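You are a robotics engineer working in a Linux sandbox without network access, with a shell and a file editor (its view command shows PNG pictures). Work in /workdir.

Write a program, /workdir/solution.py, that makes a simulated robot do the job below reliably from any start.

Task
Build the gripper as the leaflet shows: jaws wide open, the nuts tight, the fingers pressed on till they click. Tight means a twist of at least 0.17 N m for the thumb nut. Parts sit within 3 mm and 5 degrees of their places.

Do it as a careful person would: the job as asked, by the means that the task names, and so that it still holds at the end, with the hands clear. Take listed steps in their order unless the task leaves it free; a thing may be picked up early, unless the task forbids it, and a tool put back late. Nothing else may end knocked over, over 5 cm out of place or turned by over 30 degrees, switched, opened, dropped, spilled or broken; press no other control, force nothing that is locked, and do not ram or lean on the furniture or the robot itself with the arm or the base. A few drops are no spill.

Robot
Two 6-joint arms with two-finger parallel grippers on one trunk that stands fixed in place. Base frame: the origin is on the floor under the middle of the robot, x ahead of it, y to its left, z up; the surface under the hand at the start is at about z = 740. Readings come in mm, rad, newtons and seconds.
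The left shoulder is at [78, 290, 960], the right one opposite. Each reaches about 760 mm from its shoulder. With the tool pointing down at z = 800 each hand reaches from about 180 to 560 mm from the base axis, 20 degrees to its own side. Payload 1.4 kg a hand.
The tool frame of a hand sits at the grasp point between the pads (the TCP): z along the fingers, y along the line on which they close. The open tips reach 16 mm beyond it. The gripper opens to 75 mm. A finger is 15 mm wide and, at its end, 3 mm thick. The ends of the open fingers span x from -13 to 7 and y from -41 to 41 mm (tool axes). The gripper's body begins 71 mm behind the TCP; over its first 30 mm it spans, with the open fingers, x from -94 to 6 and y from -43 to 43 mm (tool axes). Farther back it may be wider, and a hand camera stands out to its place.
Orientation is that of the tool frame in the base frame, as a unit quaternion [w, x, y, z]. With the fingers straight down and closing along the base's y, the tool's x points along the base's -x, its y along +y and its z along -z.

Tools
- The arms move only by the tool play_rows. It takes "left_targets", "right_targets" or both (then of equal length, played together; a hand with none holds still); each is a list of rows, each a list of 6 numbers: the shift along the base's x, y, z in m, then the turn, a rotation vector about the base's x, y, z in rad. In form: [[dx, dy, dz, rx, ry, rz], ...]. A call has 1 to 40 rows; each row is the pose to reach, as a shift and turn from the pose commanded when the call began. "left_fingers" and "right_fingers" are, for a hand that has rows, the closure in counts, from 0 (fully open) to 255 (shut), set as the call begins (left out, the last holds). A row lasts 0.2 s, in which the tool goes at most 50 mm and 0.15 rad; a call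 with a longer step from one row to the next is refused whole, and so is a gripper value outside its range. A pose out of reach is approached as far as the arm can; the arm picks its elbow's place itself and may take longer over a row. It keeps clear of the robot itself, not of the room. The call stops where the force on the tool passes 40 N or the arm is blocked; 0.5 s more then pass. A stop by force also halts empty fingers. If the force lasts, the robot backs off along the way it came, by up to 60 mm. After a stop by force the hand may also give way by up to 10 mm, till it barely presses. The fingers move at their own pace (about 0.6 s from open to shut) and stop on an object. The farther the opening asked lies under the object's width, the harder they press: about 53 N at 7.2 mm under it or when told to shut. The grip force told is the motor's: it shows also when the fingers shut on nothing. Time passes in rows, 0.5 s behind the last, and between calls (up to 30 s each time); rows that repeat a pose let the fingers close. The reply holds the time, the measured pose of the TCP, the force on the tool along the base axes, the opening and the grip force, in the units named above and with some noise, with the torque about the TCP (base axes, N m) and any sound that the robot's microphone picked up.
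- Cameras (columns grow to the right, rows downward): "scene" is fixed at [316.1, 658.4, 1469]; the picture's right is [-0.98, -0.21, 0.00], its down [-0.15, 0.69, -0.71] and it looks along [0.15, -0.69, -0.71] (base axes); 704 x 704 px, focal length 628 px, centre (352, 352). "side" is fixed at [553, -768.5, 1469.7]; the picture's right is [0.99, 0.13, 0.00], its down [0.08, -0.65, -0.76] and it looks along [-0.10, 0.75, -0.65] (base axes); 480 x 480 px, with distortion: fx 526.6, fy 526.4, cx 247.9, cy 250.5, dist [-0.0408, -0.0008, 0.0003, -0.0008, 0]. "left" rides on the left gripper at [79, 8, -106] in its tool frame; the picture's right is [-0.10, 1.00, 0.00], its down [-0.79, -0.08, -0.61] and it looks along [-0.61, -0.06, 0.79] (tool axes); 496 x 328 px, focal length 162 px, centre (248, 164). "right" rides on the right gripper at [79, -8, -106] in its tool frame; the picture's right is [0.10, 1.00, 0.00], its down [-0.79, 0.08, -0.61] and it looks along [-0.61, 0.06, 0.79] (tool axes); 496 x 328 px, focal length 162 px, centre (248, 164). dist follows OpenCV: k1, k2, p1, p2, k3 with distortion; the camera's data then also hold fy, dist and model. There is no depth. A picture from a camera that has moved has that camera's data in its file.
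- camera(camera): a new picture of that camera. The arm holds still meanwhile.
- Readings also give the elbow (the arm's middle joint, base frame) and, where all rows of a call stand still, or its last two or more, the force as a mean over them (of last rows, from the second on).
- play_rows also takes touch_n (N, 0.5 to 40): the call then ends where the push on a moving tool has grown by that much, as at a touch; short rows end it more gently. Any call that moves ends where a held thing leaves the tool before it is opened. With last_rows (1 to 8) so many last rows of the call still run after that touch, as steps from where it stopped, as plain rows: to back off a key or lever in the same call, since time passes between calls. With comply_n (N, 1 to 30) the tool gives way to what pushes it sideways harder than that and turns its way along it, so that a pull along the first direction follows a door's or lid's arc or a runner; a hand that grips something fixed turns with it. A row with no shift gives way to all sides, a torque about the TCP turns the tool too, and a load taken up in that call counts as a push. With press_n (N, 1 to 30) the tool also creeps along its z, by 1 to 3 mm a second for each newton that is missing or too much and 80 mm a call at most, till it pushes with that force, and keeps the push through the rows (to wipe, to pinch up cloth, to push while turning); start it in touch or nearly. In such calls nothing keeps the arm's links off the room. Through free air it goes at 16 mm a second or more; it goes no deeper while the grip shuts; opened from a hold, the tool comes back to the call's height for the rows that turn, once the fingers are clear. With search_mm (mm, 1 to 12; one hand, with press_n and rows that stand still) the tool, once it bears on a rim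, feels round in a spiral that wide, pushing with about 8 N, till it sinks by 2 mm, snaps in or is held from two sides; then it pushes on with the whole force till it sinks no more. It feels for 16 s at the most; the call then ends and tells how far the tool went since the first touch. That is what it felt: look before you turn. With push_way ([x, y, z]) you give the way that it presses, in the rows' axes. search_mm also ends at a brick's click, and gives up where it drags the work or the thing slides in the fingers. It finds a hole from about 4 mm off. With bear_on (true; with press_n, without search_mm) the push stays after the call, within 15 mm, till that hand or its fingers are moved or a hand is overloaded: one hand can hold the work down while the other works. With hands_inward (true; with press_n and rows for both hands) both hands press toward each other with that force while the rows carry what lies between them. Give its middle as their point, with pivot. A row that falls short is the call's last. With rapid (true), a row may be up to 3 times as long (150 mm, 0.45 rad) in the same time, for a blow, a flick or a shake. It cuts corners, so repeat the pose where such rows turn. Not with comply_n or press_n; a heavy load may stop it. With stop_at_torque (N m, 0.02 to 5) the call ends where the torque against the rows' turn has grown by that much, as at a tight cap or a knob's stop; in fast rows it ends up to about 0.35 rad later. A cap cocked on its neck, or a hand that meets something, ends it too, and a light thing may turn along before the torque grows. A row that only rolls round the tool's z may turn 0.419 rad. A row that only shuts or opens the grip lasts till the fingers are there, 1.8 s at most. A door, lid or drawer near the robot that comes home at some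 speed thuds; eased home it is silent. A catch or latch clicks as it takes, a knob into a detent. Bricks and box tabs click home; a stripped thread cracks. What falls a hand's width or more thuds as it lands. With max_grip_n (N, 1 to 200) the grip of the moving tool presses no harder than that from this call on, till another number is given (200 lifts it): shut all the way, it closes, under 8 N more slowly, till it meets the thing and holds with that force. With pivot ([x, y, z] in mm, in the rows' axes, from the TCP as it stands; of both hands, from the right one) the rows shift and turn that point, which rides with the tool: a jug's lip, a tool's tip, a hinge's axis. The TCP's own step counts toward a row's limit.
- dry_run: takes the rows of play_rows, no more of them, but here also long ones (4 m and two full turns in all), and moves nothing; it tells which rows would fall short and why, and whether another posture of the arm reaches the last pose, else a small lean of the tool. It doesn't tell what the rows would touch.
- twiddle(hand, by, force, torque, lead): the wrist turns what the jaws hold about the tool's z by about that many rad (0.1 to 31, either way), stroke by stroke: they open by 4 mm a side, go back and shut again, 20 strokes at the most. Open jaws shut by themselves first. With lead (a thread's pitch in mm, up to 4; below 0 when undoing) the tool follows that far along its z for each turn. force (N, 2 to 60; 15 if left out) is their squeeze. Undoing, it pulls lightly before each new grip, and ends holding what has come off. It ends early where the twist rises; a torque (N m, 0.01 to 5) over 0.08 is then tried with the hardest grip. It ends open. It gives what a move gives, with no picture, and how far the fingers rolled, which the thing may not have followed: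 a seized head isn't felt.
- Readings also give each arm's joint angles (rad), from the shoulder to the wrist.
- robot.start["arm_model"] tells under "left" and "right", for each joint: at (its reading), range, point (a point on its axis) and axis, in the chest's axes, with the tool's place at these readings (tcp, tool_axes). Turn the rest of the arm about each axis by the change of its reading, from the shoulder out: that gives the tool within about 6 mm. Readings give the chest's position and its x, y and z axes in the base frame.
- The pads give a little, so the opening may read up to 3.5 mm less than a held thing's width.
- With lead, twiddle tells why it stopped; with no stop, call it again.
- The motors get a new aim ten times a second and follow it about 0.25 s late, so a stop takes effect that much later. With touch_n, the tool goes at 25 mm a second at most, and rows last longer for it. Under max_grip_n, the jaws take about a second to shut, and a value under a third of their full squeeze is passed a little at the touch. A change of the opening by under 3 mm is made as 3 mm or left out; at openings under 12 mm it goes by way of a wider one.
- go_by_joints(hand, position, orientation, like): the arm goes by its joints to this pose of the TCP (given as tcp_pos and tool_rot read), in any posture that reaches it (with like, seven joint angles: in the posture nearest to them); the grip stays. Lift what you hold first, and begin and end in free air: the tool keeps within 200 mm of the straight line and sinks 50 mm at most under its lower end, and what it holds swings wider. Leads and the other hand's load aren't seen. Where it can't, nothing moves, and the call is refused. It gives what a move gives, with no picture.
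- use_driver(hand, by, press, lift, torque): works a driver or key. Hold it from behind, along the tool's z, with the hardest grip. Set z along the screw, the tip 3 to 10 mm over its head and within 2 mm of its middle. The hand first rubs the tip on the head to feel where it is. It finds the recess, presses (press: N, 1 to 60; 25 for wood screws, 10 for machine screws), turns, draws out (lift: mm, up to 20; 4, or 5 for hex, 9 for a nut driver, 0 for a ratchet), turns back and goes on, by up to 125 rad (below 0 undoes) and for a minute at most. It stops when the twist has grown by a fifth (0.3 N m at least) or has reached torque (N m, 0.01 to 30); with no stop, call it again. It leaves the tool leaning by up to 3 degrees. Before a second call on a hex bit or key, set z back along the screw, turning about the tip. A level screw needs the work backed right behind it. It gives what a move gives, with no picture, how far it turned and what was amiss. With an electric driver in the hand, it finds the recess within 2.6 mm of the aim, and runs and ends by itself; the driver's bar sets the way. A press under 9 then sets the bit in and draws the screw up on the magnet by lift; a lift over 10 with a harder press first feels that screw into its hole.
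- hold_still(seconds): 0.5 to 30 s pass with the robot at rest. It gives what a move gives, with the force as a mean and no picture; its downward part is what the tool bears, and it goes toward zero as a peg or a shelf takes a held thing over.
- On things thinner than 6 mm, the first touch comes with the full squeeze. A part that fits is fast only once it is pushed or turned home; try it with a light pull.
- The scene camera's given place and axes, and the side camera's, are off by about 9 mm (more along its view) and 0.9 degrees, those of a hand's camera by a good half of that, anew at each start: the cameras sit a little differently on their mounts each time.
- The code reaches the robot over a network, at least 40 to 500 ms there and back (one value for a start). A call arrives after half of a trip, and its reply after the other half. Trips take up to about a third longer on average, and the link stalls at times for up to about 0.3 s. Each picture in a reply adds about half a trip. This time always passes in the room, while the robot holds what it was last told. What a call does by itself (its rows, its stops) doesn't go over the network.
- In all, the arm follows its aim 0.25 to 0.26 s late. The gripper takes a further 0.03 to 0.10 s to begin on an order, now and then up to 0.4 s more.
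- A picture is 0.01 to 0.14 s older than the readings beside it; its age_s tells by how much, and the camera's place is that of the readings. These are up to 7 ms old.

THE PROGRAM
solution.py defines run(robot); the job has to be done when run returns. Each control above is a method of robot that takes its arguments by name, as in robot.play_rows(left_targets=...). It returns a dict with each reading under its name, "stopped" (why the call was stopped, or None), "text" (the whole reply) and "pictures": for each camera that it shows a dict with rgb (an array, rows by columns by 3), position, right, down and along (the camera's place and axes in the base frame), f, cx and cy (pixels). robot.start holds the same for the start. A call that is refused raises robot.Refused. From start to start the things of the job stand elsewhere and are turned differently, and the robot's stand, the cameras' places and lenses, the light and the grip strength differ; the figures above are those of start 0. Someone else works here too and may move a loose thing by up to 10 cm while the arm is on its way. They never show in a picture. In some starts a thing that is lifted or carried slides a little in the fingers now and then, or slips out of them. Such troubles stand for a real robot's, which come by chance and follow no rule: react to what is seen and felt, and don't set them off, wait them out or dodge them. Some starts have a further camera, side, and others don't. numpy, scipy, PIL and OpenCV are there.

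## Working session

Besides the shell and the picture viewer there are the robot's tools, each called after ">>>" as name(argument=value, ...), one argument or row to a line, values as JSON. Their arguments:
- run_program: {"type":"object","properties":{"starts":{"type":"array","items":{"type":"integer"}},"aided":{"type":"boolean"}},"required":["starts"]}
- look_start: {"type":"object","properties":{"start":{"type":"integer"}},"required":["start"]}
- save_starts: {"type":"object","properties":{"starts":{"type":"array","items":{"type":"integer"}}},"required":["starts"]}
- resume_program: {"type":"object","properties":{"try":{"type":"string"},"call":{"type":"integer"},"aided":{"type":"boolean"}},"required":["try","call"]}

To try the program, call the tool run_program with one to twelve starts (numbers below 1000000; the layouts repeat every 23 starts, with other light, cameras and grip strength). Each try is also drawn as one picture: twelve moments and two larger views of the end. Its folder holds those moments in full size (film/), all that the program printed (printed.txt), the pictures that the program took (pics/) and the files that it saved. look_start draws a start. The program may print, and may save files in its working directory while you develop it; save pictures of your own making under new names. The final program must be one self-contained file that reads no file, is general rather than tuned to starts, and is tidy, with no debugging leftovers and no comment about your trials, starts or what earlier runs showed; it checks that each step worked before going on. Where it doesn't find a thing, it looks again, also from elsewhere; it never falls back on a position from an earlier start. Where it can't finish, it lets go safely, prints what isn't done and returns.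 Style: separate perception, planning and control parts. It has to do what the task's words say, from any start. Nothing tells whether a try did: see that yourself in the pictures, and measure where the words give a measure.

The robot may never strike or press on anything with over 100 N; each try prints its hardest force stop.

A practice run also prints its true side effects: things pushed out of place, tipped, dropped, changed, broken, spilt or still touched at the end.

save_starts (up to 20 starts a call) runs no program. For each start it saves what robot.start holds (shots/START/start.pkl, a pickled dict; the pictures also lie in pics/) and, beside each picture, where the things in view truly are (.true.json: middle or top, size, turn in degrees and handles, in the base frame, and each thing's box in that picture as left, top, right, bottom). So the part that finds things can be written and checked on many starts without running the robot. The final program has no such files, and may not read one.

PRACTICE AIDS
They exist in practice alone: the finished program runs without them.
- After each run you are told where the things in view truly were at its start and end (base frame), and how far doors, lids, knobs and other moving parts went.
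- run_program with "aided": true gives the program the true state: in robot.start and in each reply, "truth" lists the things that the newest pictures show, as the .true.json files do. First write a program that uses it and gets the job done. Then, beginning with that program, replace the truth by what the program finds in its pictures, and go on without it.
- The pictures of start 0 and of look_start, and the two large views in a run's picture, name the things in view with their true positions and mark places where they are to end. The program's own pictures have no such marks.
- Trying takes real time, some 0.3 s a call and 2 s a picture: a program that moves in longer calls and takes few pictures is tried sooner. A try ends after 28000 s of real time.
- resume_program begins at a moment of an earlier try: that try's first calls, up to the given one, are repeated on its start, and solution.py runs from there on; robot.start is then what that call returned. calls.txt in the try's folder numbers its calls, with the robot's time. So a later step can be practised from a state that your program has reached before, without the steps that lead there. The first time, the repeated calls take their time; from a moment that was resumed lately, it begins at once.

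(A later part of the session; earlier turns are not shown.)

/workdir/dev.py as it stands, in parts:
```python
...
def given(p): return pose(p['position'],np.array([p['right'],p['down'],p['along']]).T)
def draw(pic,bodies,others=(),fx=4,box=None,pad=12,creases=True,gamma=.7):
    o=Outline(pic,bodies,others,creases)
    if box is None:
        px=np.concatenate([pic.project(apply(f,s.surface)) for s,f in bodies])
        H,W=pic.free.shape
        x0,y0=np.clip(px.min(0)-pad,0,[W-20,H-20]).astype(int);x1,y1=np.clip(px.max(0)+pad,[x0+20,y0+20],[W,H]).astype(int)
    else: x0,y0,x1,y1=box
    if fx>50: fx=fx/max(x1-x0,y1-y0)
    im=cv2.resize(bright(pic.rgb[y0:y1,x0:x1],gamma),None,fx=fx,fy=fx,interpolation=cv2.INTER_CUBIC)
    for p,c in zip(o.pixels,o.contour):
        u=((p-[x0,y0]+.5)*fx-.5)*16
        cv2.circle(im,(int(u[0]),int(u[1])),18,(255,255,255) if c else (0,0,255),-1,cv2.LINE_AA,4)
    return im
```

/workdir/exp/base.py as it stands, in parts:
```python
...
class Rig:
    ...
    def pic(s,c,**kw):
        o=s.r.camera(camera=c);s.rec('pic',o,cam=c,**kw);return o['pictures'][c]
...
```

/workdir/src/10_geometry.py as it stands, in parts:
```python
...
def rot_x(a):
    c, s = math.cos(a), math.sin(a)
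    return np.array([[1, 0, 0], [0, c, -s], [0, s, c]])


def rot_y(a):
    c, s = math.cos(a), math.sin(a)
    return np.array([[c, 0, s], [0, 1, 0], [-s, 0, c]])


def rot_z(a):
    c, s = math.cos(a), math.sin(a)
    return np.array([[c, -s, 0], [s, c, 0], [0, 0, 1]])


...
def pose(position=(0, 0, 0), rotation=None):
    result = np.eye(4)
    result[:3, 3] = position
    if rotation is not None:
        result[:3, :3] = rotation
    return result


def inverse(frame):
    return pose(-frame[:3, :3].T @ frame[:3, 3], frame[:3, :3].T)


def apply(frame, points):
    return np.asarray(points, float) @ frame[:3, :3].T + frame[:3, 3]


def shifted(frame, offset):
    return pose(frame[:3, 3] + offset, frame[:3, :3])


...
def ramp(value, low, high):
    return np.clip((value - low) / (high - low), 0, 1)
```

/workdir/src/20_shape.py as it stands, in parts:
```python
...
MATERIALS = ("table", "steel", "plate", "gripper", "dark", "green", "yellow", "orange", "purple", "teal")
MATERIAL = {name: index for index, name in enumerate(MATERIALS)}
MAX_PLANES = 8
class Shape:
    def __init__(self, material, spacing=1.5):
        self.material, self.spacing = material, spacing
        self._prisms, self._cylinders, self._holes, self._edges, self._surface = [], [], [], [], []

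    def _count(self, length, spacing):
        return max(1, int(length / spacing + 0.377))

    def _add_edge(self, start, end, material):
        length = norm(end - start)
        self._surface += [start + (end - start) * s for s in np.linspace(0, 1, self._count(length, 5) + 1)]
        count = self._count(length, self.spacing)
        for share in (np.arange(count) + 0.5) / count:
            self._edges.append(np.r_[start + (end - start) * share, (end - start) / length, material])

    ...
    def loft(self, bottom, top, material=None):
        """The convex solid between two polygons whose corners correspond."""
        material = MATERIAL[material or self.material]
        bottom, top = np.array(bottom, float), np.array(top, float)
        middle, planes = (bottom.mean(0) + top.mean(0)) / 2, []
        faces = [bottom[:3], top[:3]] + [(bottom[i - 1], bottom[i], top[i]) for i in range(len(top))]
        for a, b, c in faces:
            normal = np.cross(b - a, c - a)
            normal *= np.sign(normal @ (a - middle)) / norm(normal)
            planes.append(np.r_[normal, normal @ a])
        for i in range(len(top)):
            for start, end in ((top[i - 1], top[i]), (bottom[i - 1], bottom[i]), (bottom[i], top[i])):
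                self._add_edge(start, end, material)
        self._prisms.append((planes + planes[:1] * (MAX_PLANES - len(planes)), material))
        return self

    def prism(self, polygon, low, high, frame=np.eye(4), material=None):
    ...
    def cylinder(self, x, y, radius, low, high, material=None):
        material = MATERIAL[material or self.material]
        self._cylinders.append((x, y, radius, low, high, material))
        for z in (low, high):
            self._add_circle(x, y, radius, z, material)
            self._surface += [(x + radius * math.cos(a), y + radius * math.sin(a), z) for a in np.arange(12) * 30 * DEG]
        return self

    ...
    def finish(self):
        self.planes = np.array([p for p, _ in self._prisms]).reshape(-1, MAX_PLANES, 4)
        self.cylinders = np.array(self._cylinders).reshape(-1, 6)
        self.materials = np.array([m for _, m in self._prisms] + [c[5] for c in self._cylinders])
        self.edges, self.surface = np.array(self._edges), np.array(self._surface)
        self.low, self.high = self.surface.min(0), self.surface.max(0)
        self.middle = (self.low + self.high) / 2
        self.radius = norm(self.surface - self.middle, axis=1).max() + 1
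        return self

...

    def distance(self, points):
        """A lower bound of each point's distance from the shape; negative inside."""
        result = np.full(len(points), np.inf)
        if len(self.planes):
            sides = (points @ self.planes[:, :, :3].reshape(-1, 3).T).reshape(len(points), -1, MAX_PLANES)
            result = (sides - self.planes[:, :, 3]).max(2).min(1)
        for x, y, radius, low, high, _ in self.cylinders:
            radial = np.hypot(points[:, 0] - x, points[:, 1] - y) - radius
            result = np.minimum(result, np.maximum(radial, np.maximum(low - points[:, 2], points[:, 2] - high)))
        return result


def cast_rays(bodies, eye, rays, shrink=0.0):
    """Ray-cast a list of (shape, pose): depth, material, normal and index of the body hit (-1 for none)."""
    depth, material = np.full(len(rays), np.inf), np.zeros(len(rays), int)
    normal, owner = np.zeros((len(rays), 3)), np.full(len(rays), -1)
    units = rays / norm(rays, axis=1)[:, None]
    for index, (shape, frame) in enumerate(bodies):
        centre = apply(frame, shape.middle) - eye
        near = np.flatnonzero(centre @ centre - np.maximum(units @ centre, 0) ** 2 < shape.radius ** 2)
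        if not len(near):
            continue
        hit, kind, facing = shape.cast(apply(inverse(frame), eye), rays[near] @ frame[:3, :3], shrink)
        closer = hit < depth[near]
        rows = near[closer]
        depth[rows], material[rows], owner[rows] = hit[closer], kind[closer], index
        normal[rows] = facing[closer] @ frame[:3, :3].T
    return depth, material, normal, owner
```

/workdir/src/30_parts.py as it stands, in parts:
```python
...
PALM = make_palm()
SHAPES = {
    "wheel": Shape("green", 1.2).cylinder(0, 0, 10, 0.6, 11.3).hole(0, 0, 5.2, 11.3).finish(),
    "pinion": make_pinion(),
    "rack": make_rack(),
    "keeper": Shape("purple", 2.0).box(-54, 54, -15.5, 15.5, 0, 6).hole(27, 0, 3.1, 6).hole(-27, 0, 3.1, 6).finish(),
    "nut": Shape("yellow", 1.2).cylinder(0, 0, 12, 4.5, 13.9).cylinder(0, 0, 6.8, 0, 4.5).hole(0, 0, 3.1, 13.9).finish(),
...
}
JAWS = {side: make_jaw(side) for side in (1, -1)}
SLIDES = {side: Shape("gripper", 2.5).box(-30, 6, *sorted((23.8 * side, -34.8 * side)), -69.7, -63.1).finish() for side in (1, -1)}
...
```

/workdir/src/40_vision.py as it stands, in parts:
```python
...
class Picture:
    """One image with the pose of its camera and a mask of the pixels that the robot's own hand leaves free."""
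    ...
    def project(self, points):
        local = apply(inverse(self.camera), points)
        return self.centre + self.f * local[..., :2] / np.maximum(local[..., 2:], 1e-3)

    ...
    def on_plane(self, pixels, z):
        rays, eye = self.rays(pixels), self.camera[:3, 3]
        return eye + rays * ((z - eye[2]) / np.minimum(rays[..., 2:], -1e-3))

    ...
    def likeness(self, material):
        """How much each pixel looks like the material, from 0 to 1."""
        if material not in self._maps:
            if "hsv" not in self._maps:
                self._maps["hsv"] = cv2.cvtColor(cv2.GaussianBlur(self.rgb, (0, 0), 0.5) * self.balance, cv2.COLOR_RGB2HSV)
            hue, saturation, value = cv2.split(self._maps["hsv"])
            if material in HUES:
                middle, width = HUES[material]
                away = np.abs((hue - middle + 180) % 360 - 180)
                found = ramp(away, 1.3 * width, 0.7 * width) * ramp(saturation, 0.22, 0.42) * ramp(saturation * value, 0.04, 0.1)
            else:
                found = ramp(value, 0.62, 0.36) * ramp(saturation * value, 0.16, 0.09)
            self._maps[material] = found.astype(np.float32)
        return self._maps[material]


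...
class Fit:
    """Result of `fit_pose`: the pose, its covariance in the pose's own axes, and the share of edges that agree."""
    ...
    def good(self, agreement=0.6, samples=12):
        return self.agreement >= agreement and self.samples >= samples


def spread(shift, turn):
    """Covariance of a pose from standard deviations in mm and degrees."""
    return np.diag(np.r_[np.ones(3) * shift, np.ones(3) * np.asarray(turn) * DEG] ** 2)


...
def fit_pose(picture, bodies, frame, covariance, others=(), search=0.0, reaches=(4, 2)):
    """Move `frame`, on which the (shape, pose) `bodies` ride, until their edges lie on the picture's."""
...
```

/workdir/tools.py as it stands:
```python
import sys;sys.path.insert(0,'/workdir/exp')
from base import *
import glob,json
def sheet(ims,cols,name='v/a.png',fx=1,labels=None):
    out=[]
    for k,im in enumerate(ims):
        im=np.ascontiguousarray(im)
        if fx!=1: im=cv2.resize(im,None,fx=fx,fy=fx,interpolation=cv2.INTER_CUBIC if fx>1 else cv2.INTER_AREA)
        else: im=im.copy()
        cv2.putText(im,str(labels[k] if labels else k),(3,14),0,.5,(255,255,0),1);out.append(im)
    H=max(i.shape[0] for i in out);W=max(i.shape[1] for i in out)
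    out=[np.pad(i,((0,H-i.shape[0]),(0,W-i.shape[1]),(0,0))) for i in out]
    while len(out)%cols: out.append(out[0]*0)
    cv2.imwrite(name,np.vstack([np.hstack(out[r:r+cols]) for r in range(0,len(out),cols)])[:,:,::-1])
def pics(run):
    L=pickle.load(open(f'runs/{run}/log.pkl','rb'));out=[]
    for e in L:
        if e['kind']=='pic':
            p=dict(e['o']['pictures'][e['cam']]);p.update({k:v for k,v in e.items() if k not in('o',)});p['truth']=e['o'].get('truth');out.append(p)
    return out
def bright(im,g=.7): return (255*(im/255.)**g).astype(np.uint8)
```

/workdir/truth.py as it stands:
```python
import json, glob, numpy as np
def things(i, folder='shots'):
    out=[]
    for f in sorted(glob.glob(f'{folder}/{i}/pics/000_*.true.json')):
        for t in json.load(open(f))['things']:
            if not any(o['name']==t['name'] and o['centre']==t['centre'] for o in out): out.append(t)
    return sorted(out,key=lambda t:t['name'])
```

```bash
cd /workdir
python3 - <<'E'
s=open('src/20_shape.py').read()
s=s.replace("""        self._prisms, self._cylinders, self._holes, self._edges, self._surface = [], [], [], [], []
""","""        self._prisms, self._cylinders, self._edges = [], [], []
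        self.solids = []
""")
s=s.replace("""        self._surface += [start + (end - start) * s for s in np.linspace(0, 1, self._count(length, 5) + 1)]
""","")
s=s.replace("""        self._prisms.append((planes + planes[:1] * (MAX_PLANES - len(planes)), material))
""","""        self._prisms.append((planes + planes[:1] * (MAX_PLANES - len(planes)), material))
        self.solids.append((np.r_[bottom, top], material))
""")
s=s.replace("""            self._surface += [(x + radius * math.cos(a), y + radius * math.sin(a), z) for a in np.arange(12) * 30 * DEG]
""","""        corners = [(x + radius * math.cos(a), y + radius * math.sin(a), z) for a in np.arange(16) * math.pi / 8 for z in (low, high)]
        self.solids.append((np.array(corners), material))
""")
s=s.replace("np.array(self._edges), np.array(self._surface)","np.array(self._edges), np.concatenate([corners for corners, _ in self.solids])").replace("self.surface","self.corners")
a=s.index("    def distance(");b=s.index("def cast_rays")
s=s[:a].rstrip()+"\n\n\n"+s[b:]
open('src/20_shape.py','w').write(s)
s=open('dev.py').read().replace('s.surface','s.corners');open('dev.py','w').write(s)
s=open('src/30_parts.py').read()
s=s.replace('''JAWS = {''','''STAND_HEIGHT = 9.0


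def rest(kind, rotation, lift=0.0):
    """The pose of a part that lies on the table with its middle over the origin."""
    corners = SHAPES[kind].corners @ rotation.T
    middle = rotation @ SHAPES[kind].middle
    return pose((-middle[0], -middle[1], TABLE_Z + lift - min(0, corners[:, 2].min())), rotation)


UPRIGHT, ON_FRONT, ON_BACK = np.eye(3), rot_x(-math.pi / 2), rot_x(math.pi / 2)
ON_LEFT, ON_RIGHT, UPSIDE_DOWN = rot_y(-math.pi / 2), rot_y(math.pi / 2), rot_x(math.pi)
FULL, HALF = 2 * math.pi, math.pi

# The ways in which each part can lie, each with the turn about the vertical after which it looks the same (0: round).
RESTS = {
    "wheel": [(rest("wheel", UPRIGHT), 0), (rest("wheel", ON_BACK), HALF)],
    "pinion": [(rest("pinion", UPRIGHT), 30 * DEG)],
    "rack": [(rest("rack", way), FULL) for way in (UPRIGHT, ON_BACK, ON_FRONT)],
    "keeper": [(rest("keeper", UPRIGHT, STAND_HEIGHT), HALF), (rest("keeper", UPRIGHT), HALF)],
    "nut": [(rest("nut", UPRIGHT), 0), (rest("nut", UPSIDE_DOWN), 0), (rest("nut", ON_BACK), FULL)],
    "finger": [(rest("finger", way), FULL) for way in (ON_LEFT, ON_RIGHT, UPRIGHT, ON_FRONT)],
    "pad": [(rest("pad", way), HALF) for way in (UPRIGHT, ON_LEFT, ON_BACK)],
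}
COUNTS = {"wheel": 4, "pinion": 1, "rack": 2, "keeper": 2, "nut": 4, "finger": 2, "pad": 2}

JAWS = {''',1)
open('src/30_parts.py','w').write(s)
E
cat > src/45_detect.py <<'E'
# ======================================================================================
# Perception, part 2: finding things in a picture without knowing where they are.
# ======================================================================================

WORK_AREA = ((150, 900), (-720, 720))


def paint(picture, bodies, corner=(0, 0), size=None):
    """An image of the bodies' materials (0 elsewhere), drawn from the lowest solid to the highest."""
    image = np.zeros(picture.free.shape if size is None else size[::-1], np.uint8)
    solids = [(apply(frame, corners), material) for shape, frame in bodies for corners, material in shape.solids]
    for corners, material in sorted(solids, key=lambda solid: solid[0][:, 2].max()):
        pixels = np.clip(picture.project(corners) - corner, -2000, 2000)
        cv2.fillConvexPoly(image, cv2.convexHull(np.rint(16 * pixels).astype(np.int32)), int(material), cv2.LINE_8, 4)
    return image


def grown(mask, pixels):
    return cv2.dilate(mask, cv2.getStructuringElement(cv2.MORPH_ELLIPSE, (2 * pixels + 1,) * 2))


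def crop(image, corner, size):
    return cv2.warpAffine(image, np.float32([[1, 0, -corner[0]], [0, 1, -corner[1]]]), tuple(int(n) for n in size), flags=cv2.INTER_NEAREST)


def slide(picture, open_area, bodies, frame, reach):
    """Slide the bodies over the table, by at most `reach` pixels, to where their colours are. Gives score and pose."""
    placed = [(shape, frame @ offset) for shape, offset in bodies]
    pixels = np.concatenate([picture.project(apply(at, shape.corners)) for shape, at in placed])
    corner = np.floor(pixels.min(0)).astype(int)
    size = np.ceil(pixels.max(0)).astype(int) - corner + 1
    if size.max() > 600:
        return -np.inf, frame
    labels = paint(picture, placed, corner, tuple(size))
    window, score = (corner - reach, size + 2 * reach), 0
    for material in np.unique(labels[labels > MATERIAL["steel"]]):
        if material == MATERIAL["plate"]:
            votes = -0.5 * crop(picture.likeness("dark"), *window)
        else:
            votes = 2 * crop(picture.likeness(MATERIALS[material]), *window) - 1
        score = score + cv2.matchTemplate(votes * crop(open_area, *window), np.float32(labels == material), cv2.TM_CCORR)
    _, best, _, place = cv2.minMaxLoc(score)
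    middle = apply(placed[0][1], placed[0][0].middle)
    moved = picture.on_plane(picture.project(middle) + place - reach, middle[2])
    return best, shifted(frame, moved - middle)


def blobs(picture, material, open_area, smallest, largest):
    """Patches of a material on the table, with an area between two bounds in square mm: (place, pixels, radius)."""
    mask = np.uint8(picture.likeness(material) * open_area > 0.5)
    count, labels, stats, centres = cv2.connectedComponentsWithStats(mask)
    found = []
    for index in 1 + np.flatnonzero(stats[1:, cv2.CC_STAT_AREA] >= 12):
        place = picture.on_plane(centres[index], TABLE_Z + 10)
        depth = apply(inverse(picture.camera), place)[2]
        area = stats[index, cv2.CC_STAT_AREA] * (depth / picture.f) ** 2
        if smallest < area < largest and all(low < value < high for value, (low, high) in zip(place, WORK_AREA)):
            found.append((place, stats[index, cv2.CC_STAT_AREA], int(stats[index, 2:4].max() / 2)))
    return sorted(found, key=lambda blob: -blob[1])


def on_table(frame, shift, height, tilt, turn):
    """Covariance, in the frame's own axes, of a thing that lies on the table."""
    axes = np.kron(np.eye(2), frame[:3, :3].T)
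    return axes @ spread((shift, shift, height), (tilt, tilt, turn)) @ axes.T


def stands_on_table(picture, bodies):
    """Whether the table, and not the leaflet with its drawings of the same parts, is seen around the bodies."""
    mask = np.uint8(paint(picture, bodies) > 0)
    ring = (grown(mask, 5) > grown(mask, 2)) & (picture.free > 0)
    return ring.any() and np.mean(picture.likeness("table")[ring]) > 0.45


def find_parts(picture, known, kinds):
    """The loose parts that the picture shows besides the `known` bodies: a list of (kind, index of its rest, fit)."""
    found = []
    open_area = np.float32(picture.free & (grown(paint(picture, known), 2) == 0))
    for material in dict.fromkeys(SHAPES[kind].material for kind in kinds):
        tried = []
        while True:
            patches = [blob for blob in blobs(picture, material, open_area, 130, 2600 if material == "dark" else 9000)
                       if all(norm(blob[0] - place) > 4 for place in tried)]
            if not patches:
                break
            place, pixels, radius = patches[0]
            tried.append(place)
            guesses = []
            for kind in (kind for kind in kinds if SHAPES[kind].material == material):
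                for index, (lying, period) in enumerate(RESTS[kind]):
                    turns = np.arange(0, period - 0.01, (15 if period > 1 else 7.5) * DEG) if period else [0]
                    slid = [slide(picture, open_area, [(SHAPES[kind], np.eye(4))], pose((*place[:2], 0), rot_z(turn)) @ lying, radius)
                            for turn in turns]
                    guesses += [(score, kind, index, frame) for score, frame in sorted(slid, key=lambda g: -g[0])[:2]]
            guesses.sort(key=lambda guess: -guess[0])
            fits = []
            for score, kind, index, frame in guesses[:6]:
                if score > max(0.2 * pixels, 0.6 * guesses[0][0]):
                    turn = 8 if RESTS[kind][index][1] else 0.01
                    fit = fit_pose(picture, [(SHAPES[kind], np.eye(4))], frame, on_table(frame, 6, 2.5, 0.7, turn), known, reaches=(4, 3, 2))
                    fits.append((fit.agreement + 0.3 * score / guesses[0][0] - 0.1 * (index > (kind == "finger")), kind, index, fit))
            if fits:
                _, kind, index, fit = max(fits, key=lambda entry: entry[0])
                body = [(SHAPES[kind], fit.pose)]
                if fit.good(0.75 if material == "dark" else 0.55) and stands_on_table(picture, body):
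                    found.append((kind, index, fit))
                    open_area *= grown(paint(picture, body), 2) == 0
    return found


def find_palm(picture, assembly, others=(), near=None):
    """Search for the palm with the parts that are on it, near a pose or anywhere."""
    open_area = np.float32(picture.free)
    if near is None:
        places = [place for place, _, _ in blobs(picture, "dark", open_area, 500, 3500)]
        seeds = [pose((*place[:2], TABLE_Z), rot_z(turn * DEG)) @ pose((-52, 0, 0)) for place in places for turn in range(0, 360, 12)]
        reach = 15
    else:
        seeds, reach = [near @ pose(rotation=rot_z(turn * DEG)) for turn in range(-60, 61, 6)], 130
    guesses = []
    for seed in seeds:
        pixels = int(min(100, reach * picture.f / norm(seed[:3, 3] - picture.camera[:3, 3])))
        guesses.append(slide(picture, open_area, assembly, seed, pixels))
    guesses.sort(key=lambda guess: -guess[0])
    fits = [fit_pose(picture, assembly, frame, on_table(frame, 8, 3, 1, 6), others, search=8, reaches=(6, 4, 3, 2)) for _, frame in guesses[:6]]
    return max(fits, key=lambda fit: fit.agreement * (fit.samples > 60), default=Fit(np.eye(4), None))


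E
python3 - <<'E'
s=open('/workdir/src/40_vision.py').read()
s=s.replace("""            else:
                found = ramp(value""","""            elif material == "table":
                found = ramp(value, 1.5, 1.3) * ramp(value, 0.3, 0.45) * ramp(saturation, 0.32, 0.22)
            else:
                found = ramp(value""")
open('/workdir/src/40_vision.py','w').write(s)
E
cat > t15.py <<'E'
from dev import *
import time
from truth import things
NAME={'guide wheel':'wheel','pinion':'pinion','toothed rack':'rack','keeper strip':'keeper','thumb nut':'nut','gripper finger':'finger','finger pad':'pad'}
out={}
for i in map(int,sys.argv[1:]):
    s=pickle.load(open(f'shots/{i}/start.pkl','rb'));p=s['pictures']['scene'];pic=Picture(p,given(p));t0=time.time()
    f=find_palm(pic,[(PALM,np.eye(4))]);t1=time.time();tr=things(i)
    tp=[t for t in tr if t['name']=='gripper palm'][0];e=f.pose[:2,3]-tp['centre'][:2]
    F=find_parts(pic,[(PALM,f.pose)] if f.good() else [],COUNTS)
    msg=[];C=[apply(x.pose,SHAPES[k].middle) for k,_,x in F];used=set()
    for t in tr:
        if t['name'] in NAME:
            m=[j for j,(k,_,x) in enumerate(F) if k==NAME[t['name']] and norm(C[j][:2]-t['centre'][:2])<30]
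            if not m: msg.append('miss '+NAME[t['name']]+str(pic.project(np.array(t['centre'])).astype(int)))
            used|=set(m)
    for j,(k,r,x) in enumerate(F):
        if j not in used and k!='nut': msg.append(f'extra {k}{pic.project(C[j]).astype(int)}')
        if r>(k=='finger'): msg.append(f'rest {k}{r}')
    print(i,'palm %.2f'%f.agreement,e.round(),'nuts',sum(k=='nut' for k,_,_ in F),'min ag %.2f'%min(x.agreement for _,_,x in F),msg,'t %.1f %.1f'%(t1-t0,time.time()-t1))
    pickle.dump((f,F),open(f'v/det{i}.pkl','wb'))
E
export OMP_NUM_THREADS=1 OPENBLAS_NUM_THREADS=1; python3 t15.py $(seq 0 19) > /tmp/a.txt & python3 t15.py $(seq 20 39) > /tmp/b.txt; wait; cat /tmp/a.txt /tmp/b.txt
```

```text
0 palm 0.98 [-6.  4.] nuts 4 min ag 0.67 [] t 0.7 1.8
1 palm 0.82 [ -4. -33.] nuts 4 min ag 0.66 ['miss pad[420 294]', 'miss nut[394 363]', 'miss rack[568 271]', 'extra rack[559 279]', 'rest pad1', 'extra pad[410 304]'] t 0.6 1.5
2 palm 0.97 [-4. -7.] nuts 4 min ag 0.66 ['miss pad[351 533]', 'miss pad[242 397]', 'miss finger[275 593]', 'rest nut2'] t 0.8 2.2
3 palm 0.92 [13. -7.] nuts 3 min ag 0.69 ['miss pad[282 473]'] t 0.8 1.6
4 palm 0.98 [-17.  10.] nuts 4 min ag 0.71 ['miss rack[422 138]'] t 0.9 1.8
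5 palm 0.97 [-6. -7.] nuts 4 min ag 0.72 ['miss pad[478 540]', 'miss wheel[449 267]'] t 0.6 1.9
6 palm 0.98 [-22.  -1.] nuts 4 min ag 0.70 ['miss pad[339 230]', 'miss rack[326 291]'] t 0.6 1.8
7 palm 0.98 [ 2. -2.] nuts 4 min ag 0.61 ['rest pad1'] t 0.8 1.9
8 palm 0.96 [-17. -18.] nuts 4 min ag 0.61 ['miss pad[342 275]', 'miss pad[427 326]', 'miss finger[291 239]', 'miss finger[403 305]', 'miss wheel[443 349]', 'miss wheel[207 351]', 'miss nut[276 368]', 'miss rack[192 310]', 'miss rack[282 276]', 'extra wheel[434 361]', 'extra wheel[199 364]', 'rest wheel1', 'extra rack[182 323]', 'extra rack[273 288]', 'extra finger[395 316]', 'extra finger[282 251]', 'extra pad[333 287]', 'rest pad2'] t 0.6 1.9
9 palm 0.99 [-10.  -7.] nuts 3 min ag 0.70 ['miss pad[319 562]', 'miss pad[208 527]', 'miss nut[165 303]', 'miss rack[626 589]'] t 0.7 1.8
10 palm 0.96 [10. 14.] nuts 4 min ag 0.71 ['miss pad[464 198]', 'rest pad2'] t 0.7 1.6
11 palm 0.97 [ 7. 10.] nuts 4 min ag 0.63 ['miss pad[432 354]', 'miss pad[505 201]', 'rest keeper1'] t 0.7 1.5
12 palm 0.99 [-9. -1.] nuts 4 min ag 0.74 ['miss rack[296 168]'] t 0.8 1.8
13 palm 0.99 [-13.   8.] nuts 4 min ag 0.69 ['rest pad1'] t 0.9 1.8
14 palm 0.98 [ 2. 11.] nuts 4 min ag 0.63 ['miss finger[326 667]'] t 0.8 1.9
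15 palm 1.00 [-4.  8.] nuts 4 min ag 0.71 ['extra rack[669  -7]'] t 0.7 1.8
16 palm 0.11 [  2. 188.] nuts 4 min ag 0.77 ['rest keeper1'] t 0.7 1.6
17 palm 0.98 [ 9. -1.] nuts 4 min ag 0.57 ['miss pad[417 169]', 'rest nut1', 'extra rack[708 465]'] t 0.9 2.1
18 palm 0.98 [14. 15.] nuts 4 min ag 0.62 ['miss wheel[324 196]', 'miss wheel[532 263]', 'miss keeper[402 281]', 'miss pinion[518 231]', 'extra wheel[519 271]', 'extra wheel[312 203]', 'extra pinion[505 238]'] t 0.6 1.6
19 palm 0.97 [ -6. -24.] nuts 4 min ag 0.66 ['miss wheel[359 342]', 'miss wheel[442 173]', 'miss wheel[479 288]', 'miss wheel[267 222]', 'miss keeper[348 253]', 'miss keeper[310 266]', 'miss pinion[415 260]', 'miss nut[385 178]', 'miss nut[188 242]', 'extra wheel[365 325]', 'extra wheel[485 271]', 'extra wheel[271 206]', 'extra wheel[447 156]', 'extra pinion[419 244]', 'rest nut2', 'extra keeper[315 249]', 'extra keeper[353 236]'] t 0.8 1.9
20 palm 0.94 [ 12. -14.] nuts 4 min ag 0.65 ['miss pad[356 230]', 'miss finger[309 202]', 'miss rack[240 278]'] t 0.7 1.4
21 palm 0.98 [17. 13.] nuts 4 min ag 0.78 ['rest keeper1'] t 0.8 1.7
22 palm 0.97 [-3. -4.] nuts 4 min ag 0.70 ['miss pad[287 462]'] t 0.6 1.7
23 palm 0.20 [-373. -510.] nuts 4 min ag 0.70 [] t 0.6 3.1
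24 palm 0.75 [16.  9.] nuts 4 min ag 0.84 ['miss pad[352 263]', 'miss pad[303 251]'] t 0.4 1.7
25 palm 0.95 [ 0. 23.] nuts 4 min ag 0.84 ['miss pad[293 280]', 'miss pad[461 295]', 'miss finger[303 243]', 'miss finger[380 253]', 'miss pinion[255 320]', 'miss nut[331 277]', 'miss nut[470 321]', 'miss rack[388 209]', 'extra rack[381 197]', 'extra finger[374 242]', 'extra pad[456 282]'] t 0.7 1.8
26 palm 0.98 [-12. -13.] nuts 3 min ag 0.58 ['miss pad[286 449]', 'miss keeper[410 227]', 'rest wheel1'] t 0.6 1.8
27 palm 0.99 [-7. -5.] nuts 4 min ag 0.71 ['rest pad2'] t 0.8 1.8
28 palm 0.98 [ 6. 17.] nuts 4 min ag 0.70 ['miss wheel[398 239]', 'miss wheel[340 219]', 'miss nut[206 201]', 'extra wheel[398 255]', 'extra wheel[340 235]'] t 0.7 2.0
29 palm 0.96 [  3. -18.] nuts 4 min ag 0.81 ['miss pad[225 441]'] t 0.6 1.7
30 palm 0.97 [-23.   6.] nuts 4 min ag 0.66 ['rest pad2'] t 0.9 1.6
31 palm 0.97 [28. 11.] nuts 4 min ag 0.59 ['miss pad[453 270]', 'miss finger[445 203]', 'miss wheel[298 300]', 'miss pinion[276 363]', 'miss nut[333 343]', 'miss rack[311 254]', 'miss rack[403 248]', 'extra wheel[319 300]', 'rest wheel1', 'extra pinion[295 362]', 'extra rack[420 248]', 'extra finger[462 205]', 'extra pad[470 270]'] t 0.8 1.4
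32 palm 0.78 [15. 18.] nuts 3 min ag 0.63 ['miss pad[296 288]', 'miss pad[376 284]', 'miss finger[215 291]', 'miss nut[342 286]', 'extra finger[216 280]', 'extra pad[378 272]'] t 0.5 1.5
33 palm 0.99 [1. 9.] nuts 4 min ag 0.57 ['miss pad[461 134]', 'rest nut2'] t 0.9 1.8
34 palm 0.97 [ -5. -20.] nuts 4 min ag 0.63 ['miss pad[427 369]', 'miss pad[519 245]', 'miss finger[418 255]', 'miss rack[474 292]', 'miss rack[424 209]', 'extra rack[465 303]', 'extra rack[416 221]', 'extra finger[411 266]'] t 0.6 1.5
35 palm 0.99 [-1. 13.] nuts 4 min ag 0.64 ['miss pad[382 276]'] t 0.8 1.8
36 palm 0.99 [ 2. 16.] nuts 4 min ag 0.68 ['miss rack[450 317]'] t 0.9 1.7
37 palm 0.99 [-10.  -3.] nuts 4 min ag 0.69 ['rest keeper1'] t 0.8 1.7
38 palm 0.98 [-1.  2.] nuts 4 min ag 0.78 [] t 0.8 1.7
39 palm 0.98 [-16.  -2.] nuts 4 min ag 0.71 [] t 0.6 1.7
```

```bash
cd /workdir; cat > t16.py <<'E'
from dev import *
ims=[]
for i in map(int,sys.argv[1:]):
    s=pickle.load(open(f'shots/{i}/start.pkl','rb'));p=s['pictures']['scene'];pic=Picture(p,given(p))
    f,F=pickle.load(open(f'v/det{i}.pkl','rb'))
    im=draw(pic,[(PALM,f.pose)]+[(SHAPES[k],x.pose) for k,_,x in F],box=(100,100,704,660),fx=1.02,creases=False)
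    ims.append(im)
sheet(ims,3,labels=sys.argv[1:])
E
python3 t16.py 2 3 4 9 11 16 23 24 32
```

```text
(no output)
```

View /workdir/v/a.png

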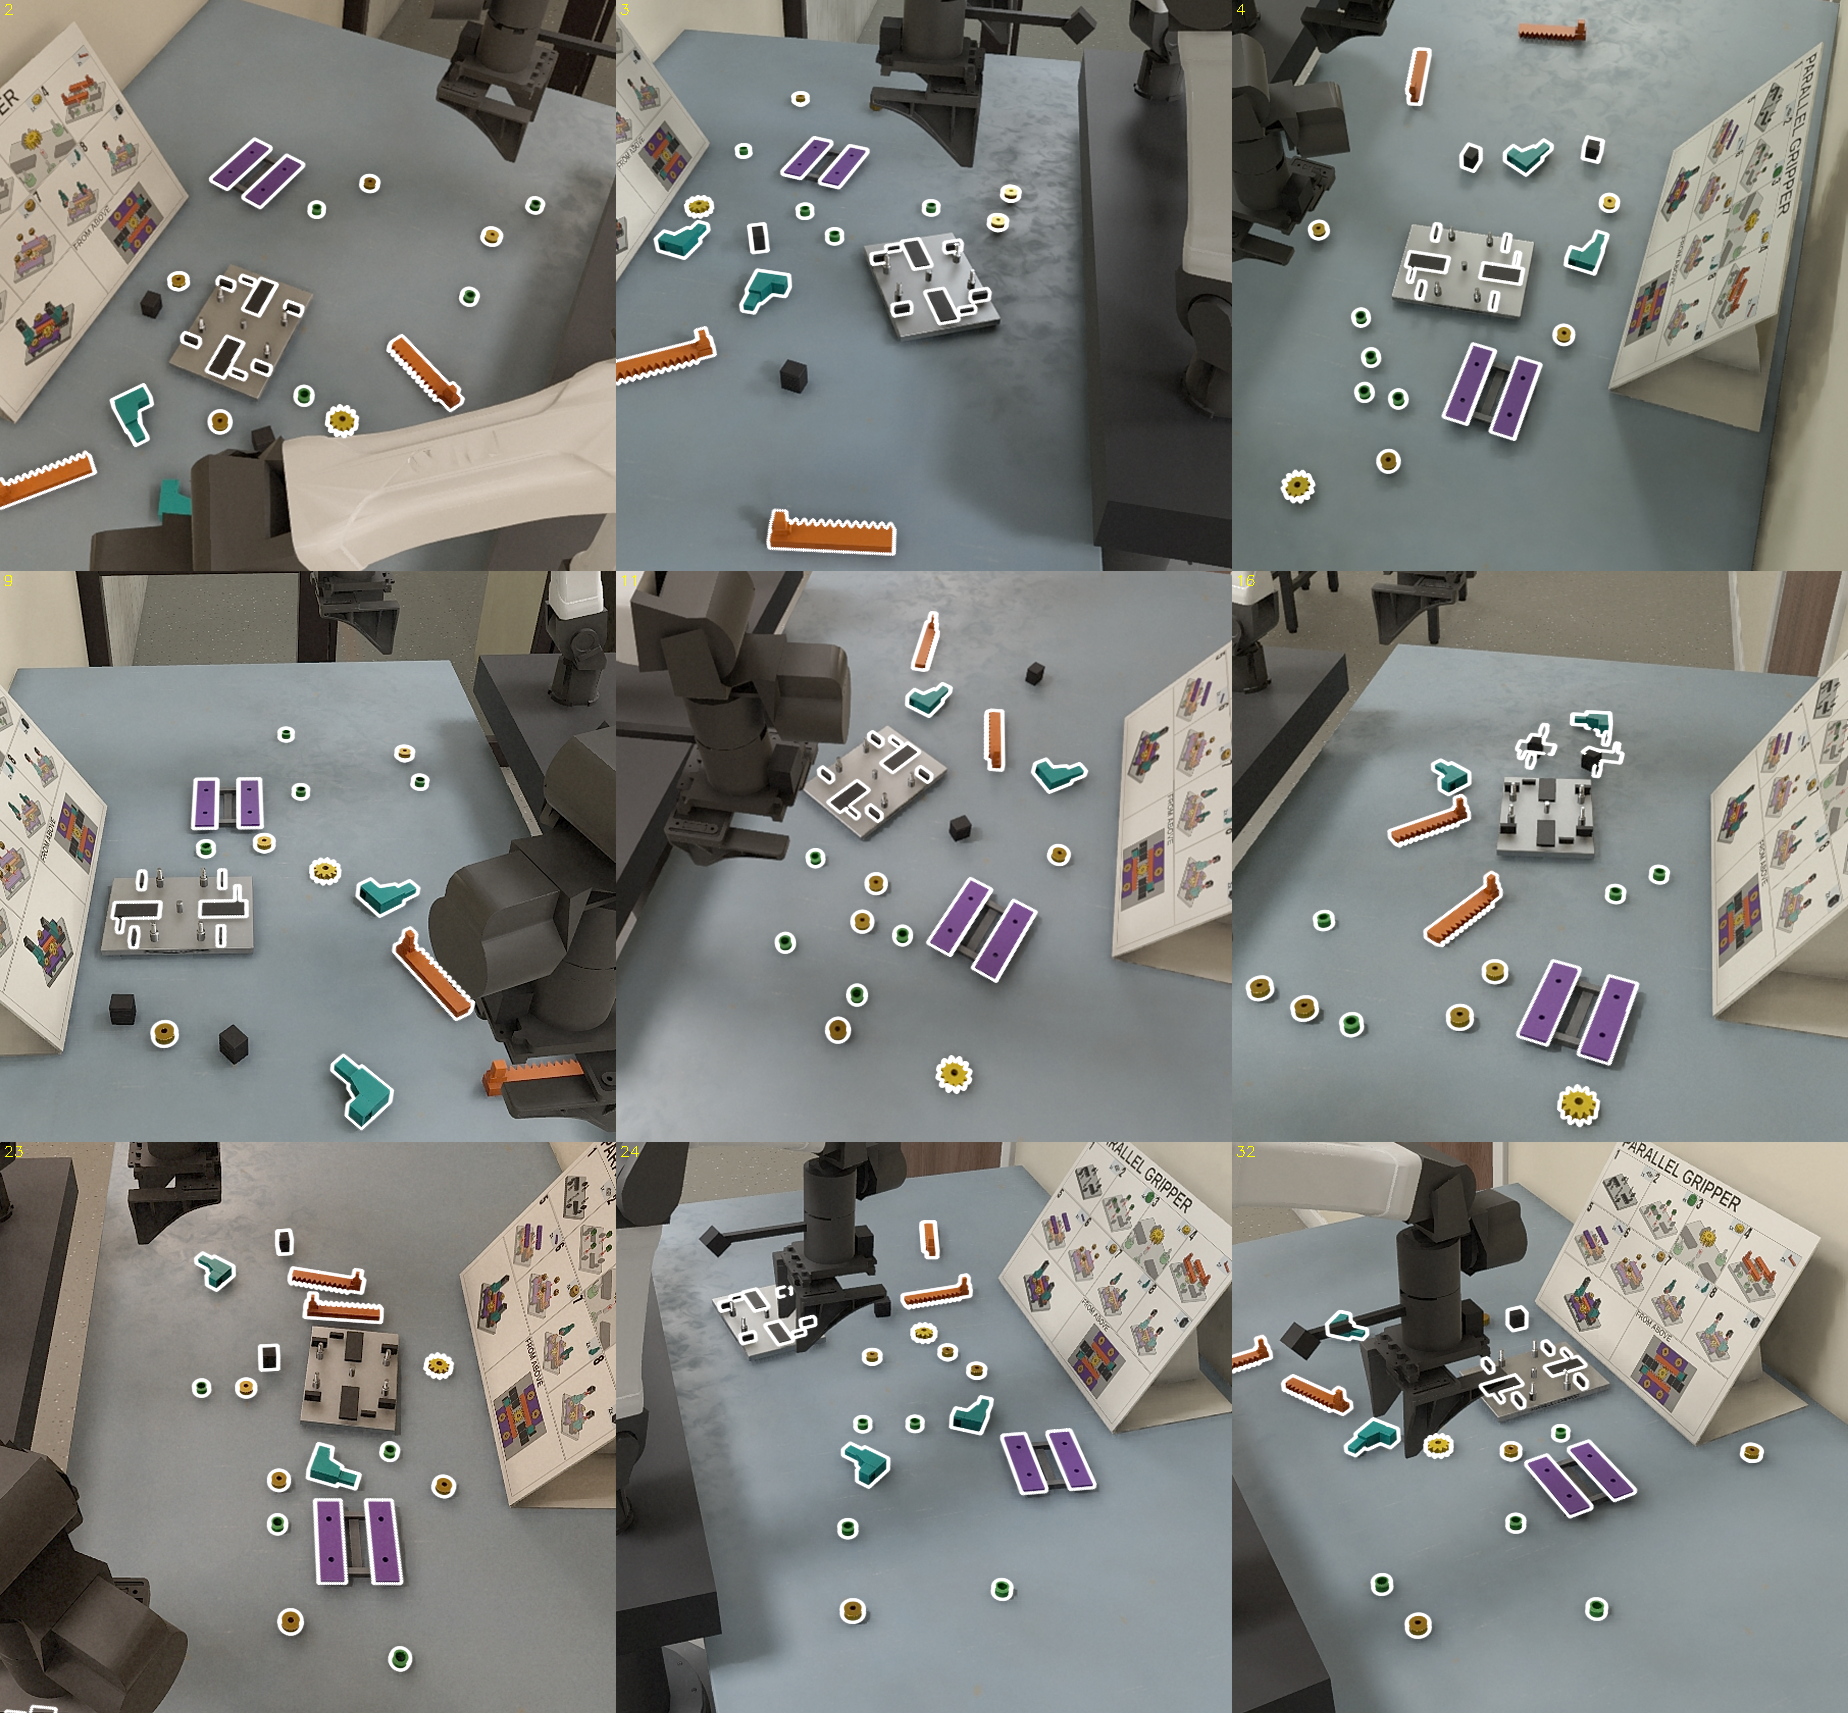

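```bash
cd /workdir; cat > t17.py <<'E'
from dev import *
ims=[]
for i in (2,3,4,11,16,23):
    s=pickle.load(open(f'shots/{i}/start.pkl','rb'));p=s['pictures']['scene'];pic=Picture(p,given(p))
    im=np.dstack([pic.likeness('dark'),pic.likeness('table')*.6,pic.likeness('orange')])
    ims.append((im[100:660,100:]*255).astype(np.uint8))
    print(i,[(b[0][:2].round().tolist(),int(b[1])) for b in blobs(pic,'dark',np.float32(pic.free),130,3500)])
sheet(ims,3)
E
python3 t17.py
```

```text
2 [([385.0, 258.0], 1896), ([299.0, 333.0], 1528), ([520.0, 122.0], 765), ([436.0, 208.0], 749), ([644.0, -173.0], 692), ([528.0, 17.0], 559), ([648.0, 93.0], 450), ([476.0, 112.0], 161), ([575.0, 117.0], 149), ([590.0, -170.0], 145), ([579.0, 18.0], 143), ([481.0, 14.0], 143), ([332.0, -620.0], 131), ([748.0, 13.0], 113), ([749.0, -47.0], 112), ([330.0, -664.0], 71)]
3 [([309.0, 150.0], 1032), ([415.0, 85.0], 848), ([480.0, 252.0], 703), ([336.0, 108.0], 606), ([382.0, 11.0], 443), ([593.0, 17.0], 401), ([298.0, 94.0], 320), ([550.0, -194.0], 240), ([383.0, 122.0], 201), ([568.0, -137.0], 132), ([337.0, -3.0], 112), ([798.0, -133.0], 108), ([281.0, -54.0], 101), ([800.0, -196.0], 99)]
4 [([574.0, -135.0], 1058), ([498.0, -22.0], 972), ([431.0, 40.0], 605), ([536.0, 55.0], 547), ([432.0, 243.0], 342), ([602.0, 313.0], 321), ([625.0, -148.0], 319), ([534.0, 258.0], 129), ([273.0, 32.0], 100), ([439.0, -4.0], 92), ([634.0, 94.0], 84), ([741.0, 29.0], 82), ([540.0, 7.0], 81), ([427.0, 96.0], 77), ([527.0, 108.0], 67)]
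11 [([588.0, -177.0], 1709), ([446.0, 8.0], 685), ([367.0, 6.0], 580), ([528.0, -10.0], 431), ([420.0, 98.0], 426), ([594.0, 327.0], 305), ([768.0, -50.0], 124), ([408.0, -12.0], 120), ([459.0, 217.0], 116), ([768.0, 10.0], 111), ([324.0, 41.0], 110), ([453.0, -325.0], 107), ([460.0, 73.0], 106), ([669.0, 106.0], 102), ([377.0, 125.0], 96)]
16 [([593.0, -141.0], 1144), ([648.0, -158.0], 739), ([524.0, 130.0], 649), ([205.0, -285.0], 488), ([553.0, 388.0], 430), ([462.0, 412.0], 329), ([464.0, -17.0], 253), ([567.0, 198.0], 188), ([465.0, 184.0], 175), ([342.0, -194.0], 134), ([765.0, 25.0], 129), ([375.0, 265.0], 119), ([764.0, 88.0], 106), ([533.0, 487.0], 86), ([546.0, 170.0], 80)]
23 [([196.0, -384.0], 1567), ([541.0, -181.0], 408), ([460.0, 106.0], 371), ([573.0, 169.0], 286), ([623.0, 30.0], 261), ([496.0, 350.0], 233), ([535.0, -238.0], 225), ([561.0, -23.0], 208), ([399.0, 264.0], 109), ([782.0, -39.0], 97), ([514.0, 32.0], 89), ([630.0, 115.0], 87)]
```

View /workdir/v/a.png

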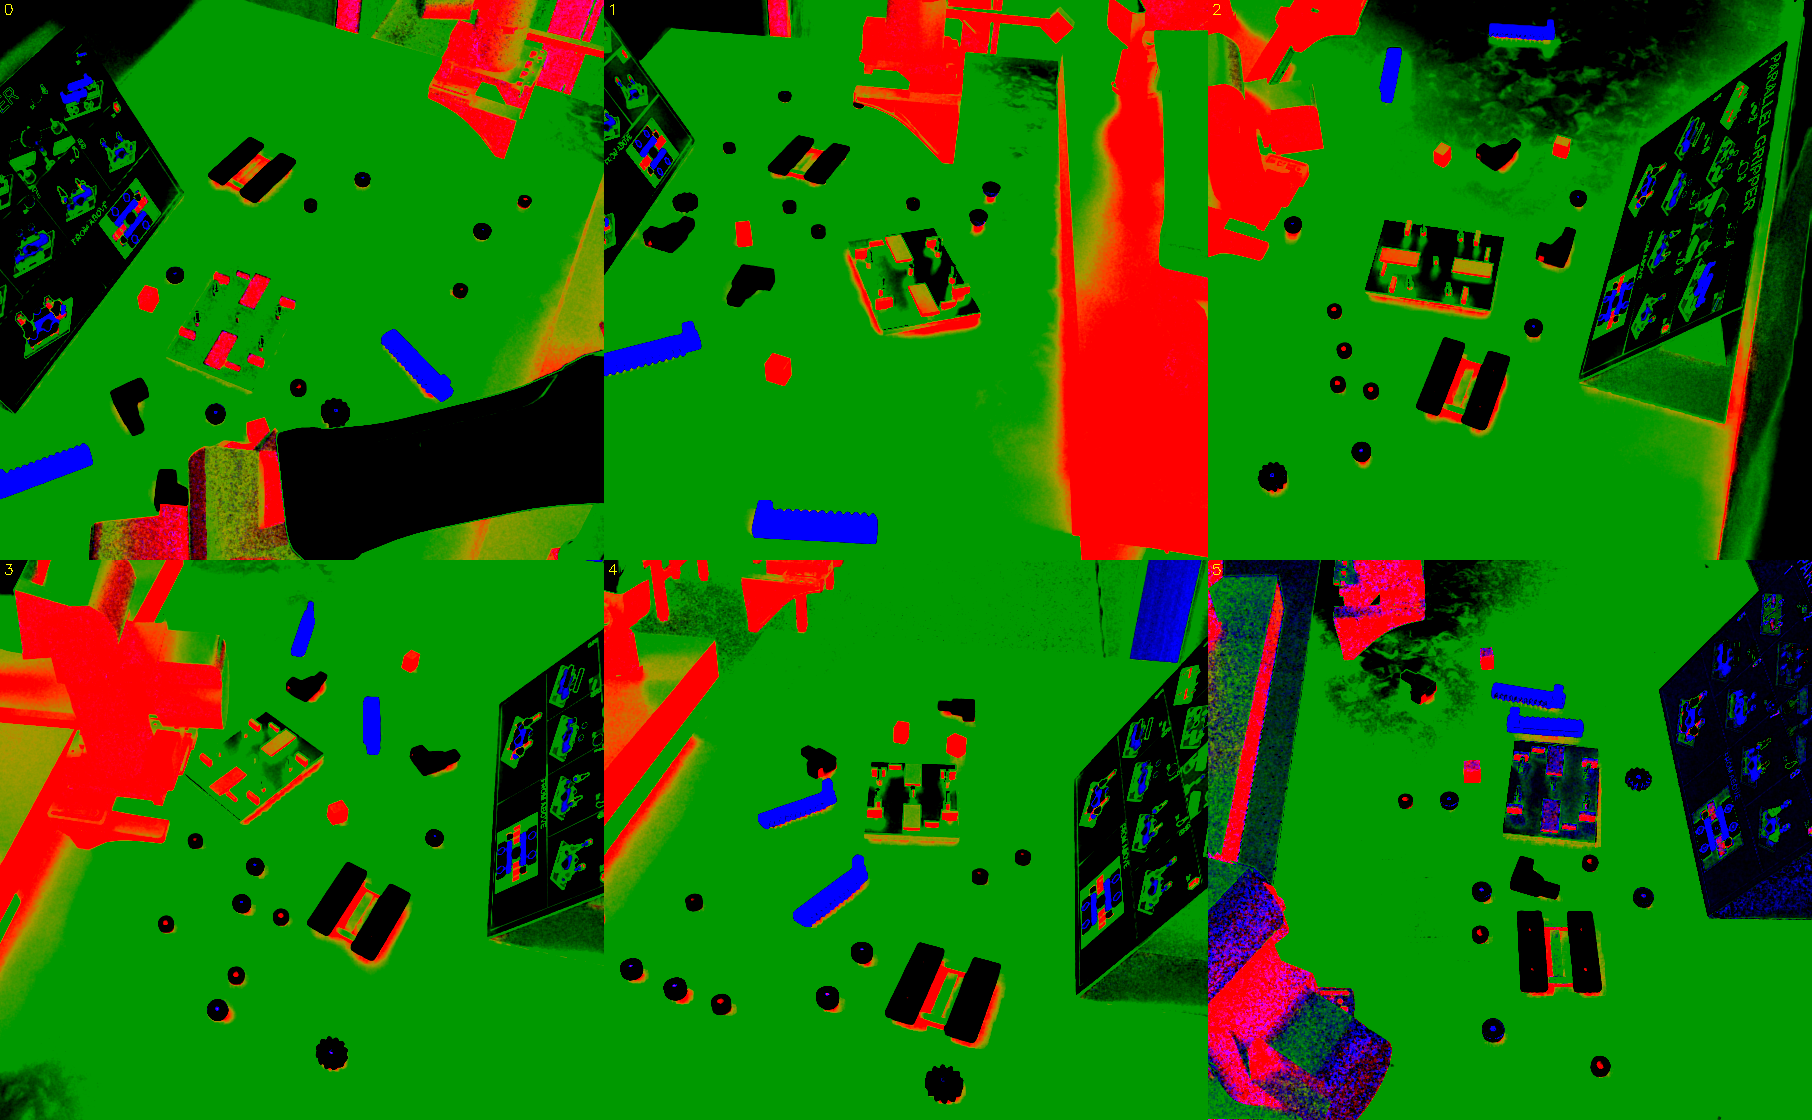

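```bash
cd /workdir; cat > t18.py <<'E'
from dev import *
for r in ('005_start12','005_start5'):
  for h in('left','right'):
    Q=[p for p in pics(r) if p['cam']==h]
    print(r,h,'grip',[np.median(p['rgb'][290:320,220:280].reshape(-1,3),0).astype(int).tolist() for p in Q[::4]])
    print('   mean',[int(p['rgb'].mean()) for p in Q[::4]],'top',[np.median(p['rgb'][:100].reshape(-1,3),0).astype(int).tolist() for p in Q[::4]])
E
python3 t18.py
```

```text
005_start12 left grip [[21, 17, 15], [25, 19, 16], [15, 11, 9], [44, 37, 33], [18, 15, 12], [18, 14, 12], [36, 30, 26], [29, 23, 20]]
   mean [83, 68, 82, 72, 89, 106, 88, 102] top [[92, 88, 86], [101, 98, 92], [100, 97, 95], [92, 73, 72], [96, 97, 96], [111, 110, 109], [105, 105, 103], [111, 109, 109]]
005_start12 right grip [[19, 15, 11], [16, 13, 11], [24, 20, 17], [26, 21, 19], [43, 37, 33]]
   mean [72, 90, 101, 92, 91] top [[87, 87, 80], [106, 102, 99], [110, 114, 118], [93, 94, 99], [108, 106, 103]]
005_start5 left grip [[33, 29, 24], [36, 33, 27], [29, 25, 20], [17, 16, 12], [37, 33, 28], [0, 0, 0], [25, 22, 17]]
   mean [98, 105, 86, 75, 101, 54, 103] top [[109, 114, 110], [110, 113, 108], [85, 90, 89], [80, 79, 76], [95, 101, 99], [5, 6, 6], [108, 115, 113]]
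005_start5 right grip [[28, 24, 19], [32, 29, 25], [23, 20, 17], [38, 34, 29], [18, 16, 14], [19, 18, 15], [45, 41, 36]]
   mean [74, 83, 79, 86, 105, 93, 87] top [[86, 90, 84], [95, 100, 98], [83, 88, 85], [76, 75, 79], [98, 104, 103], [92, 99, 99], [91, 91, 82]]
```

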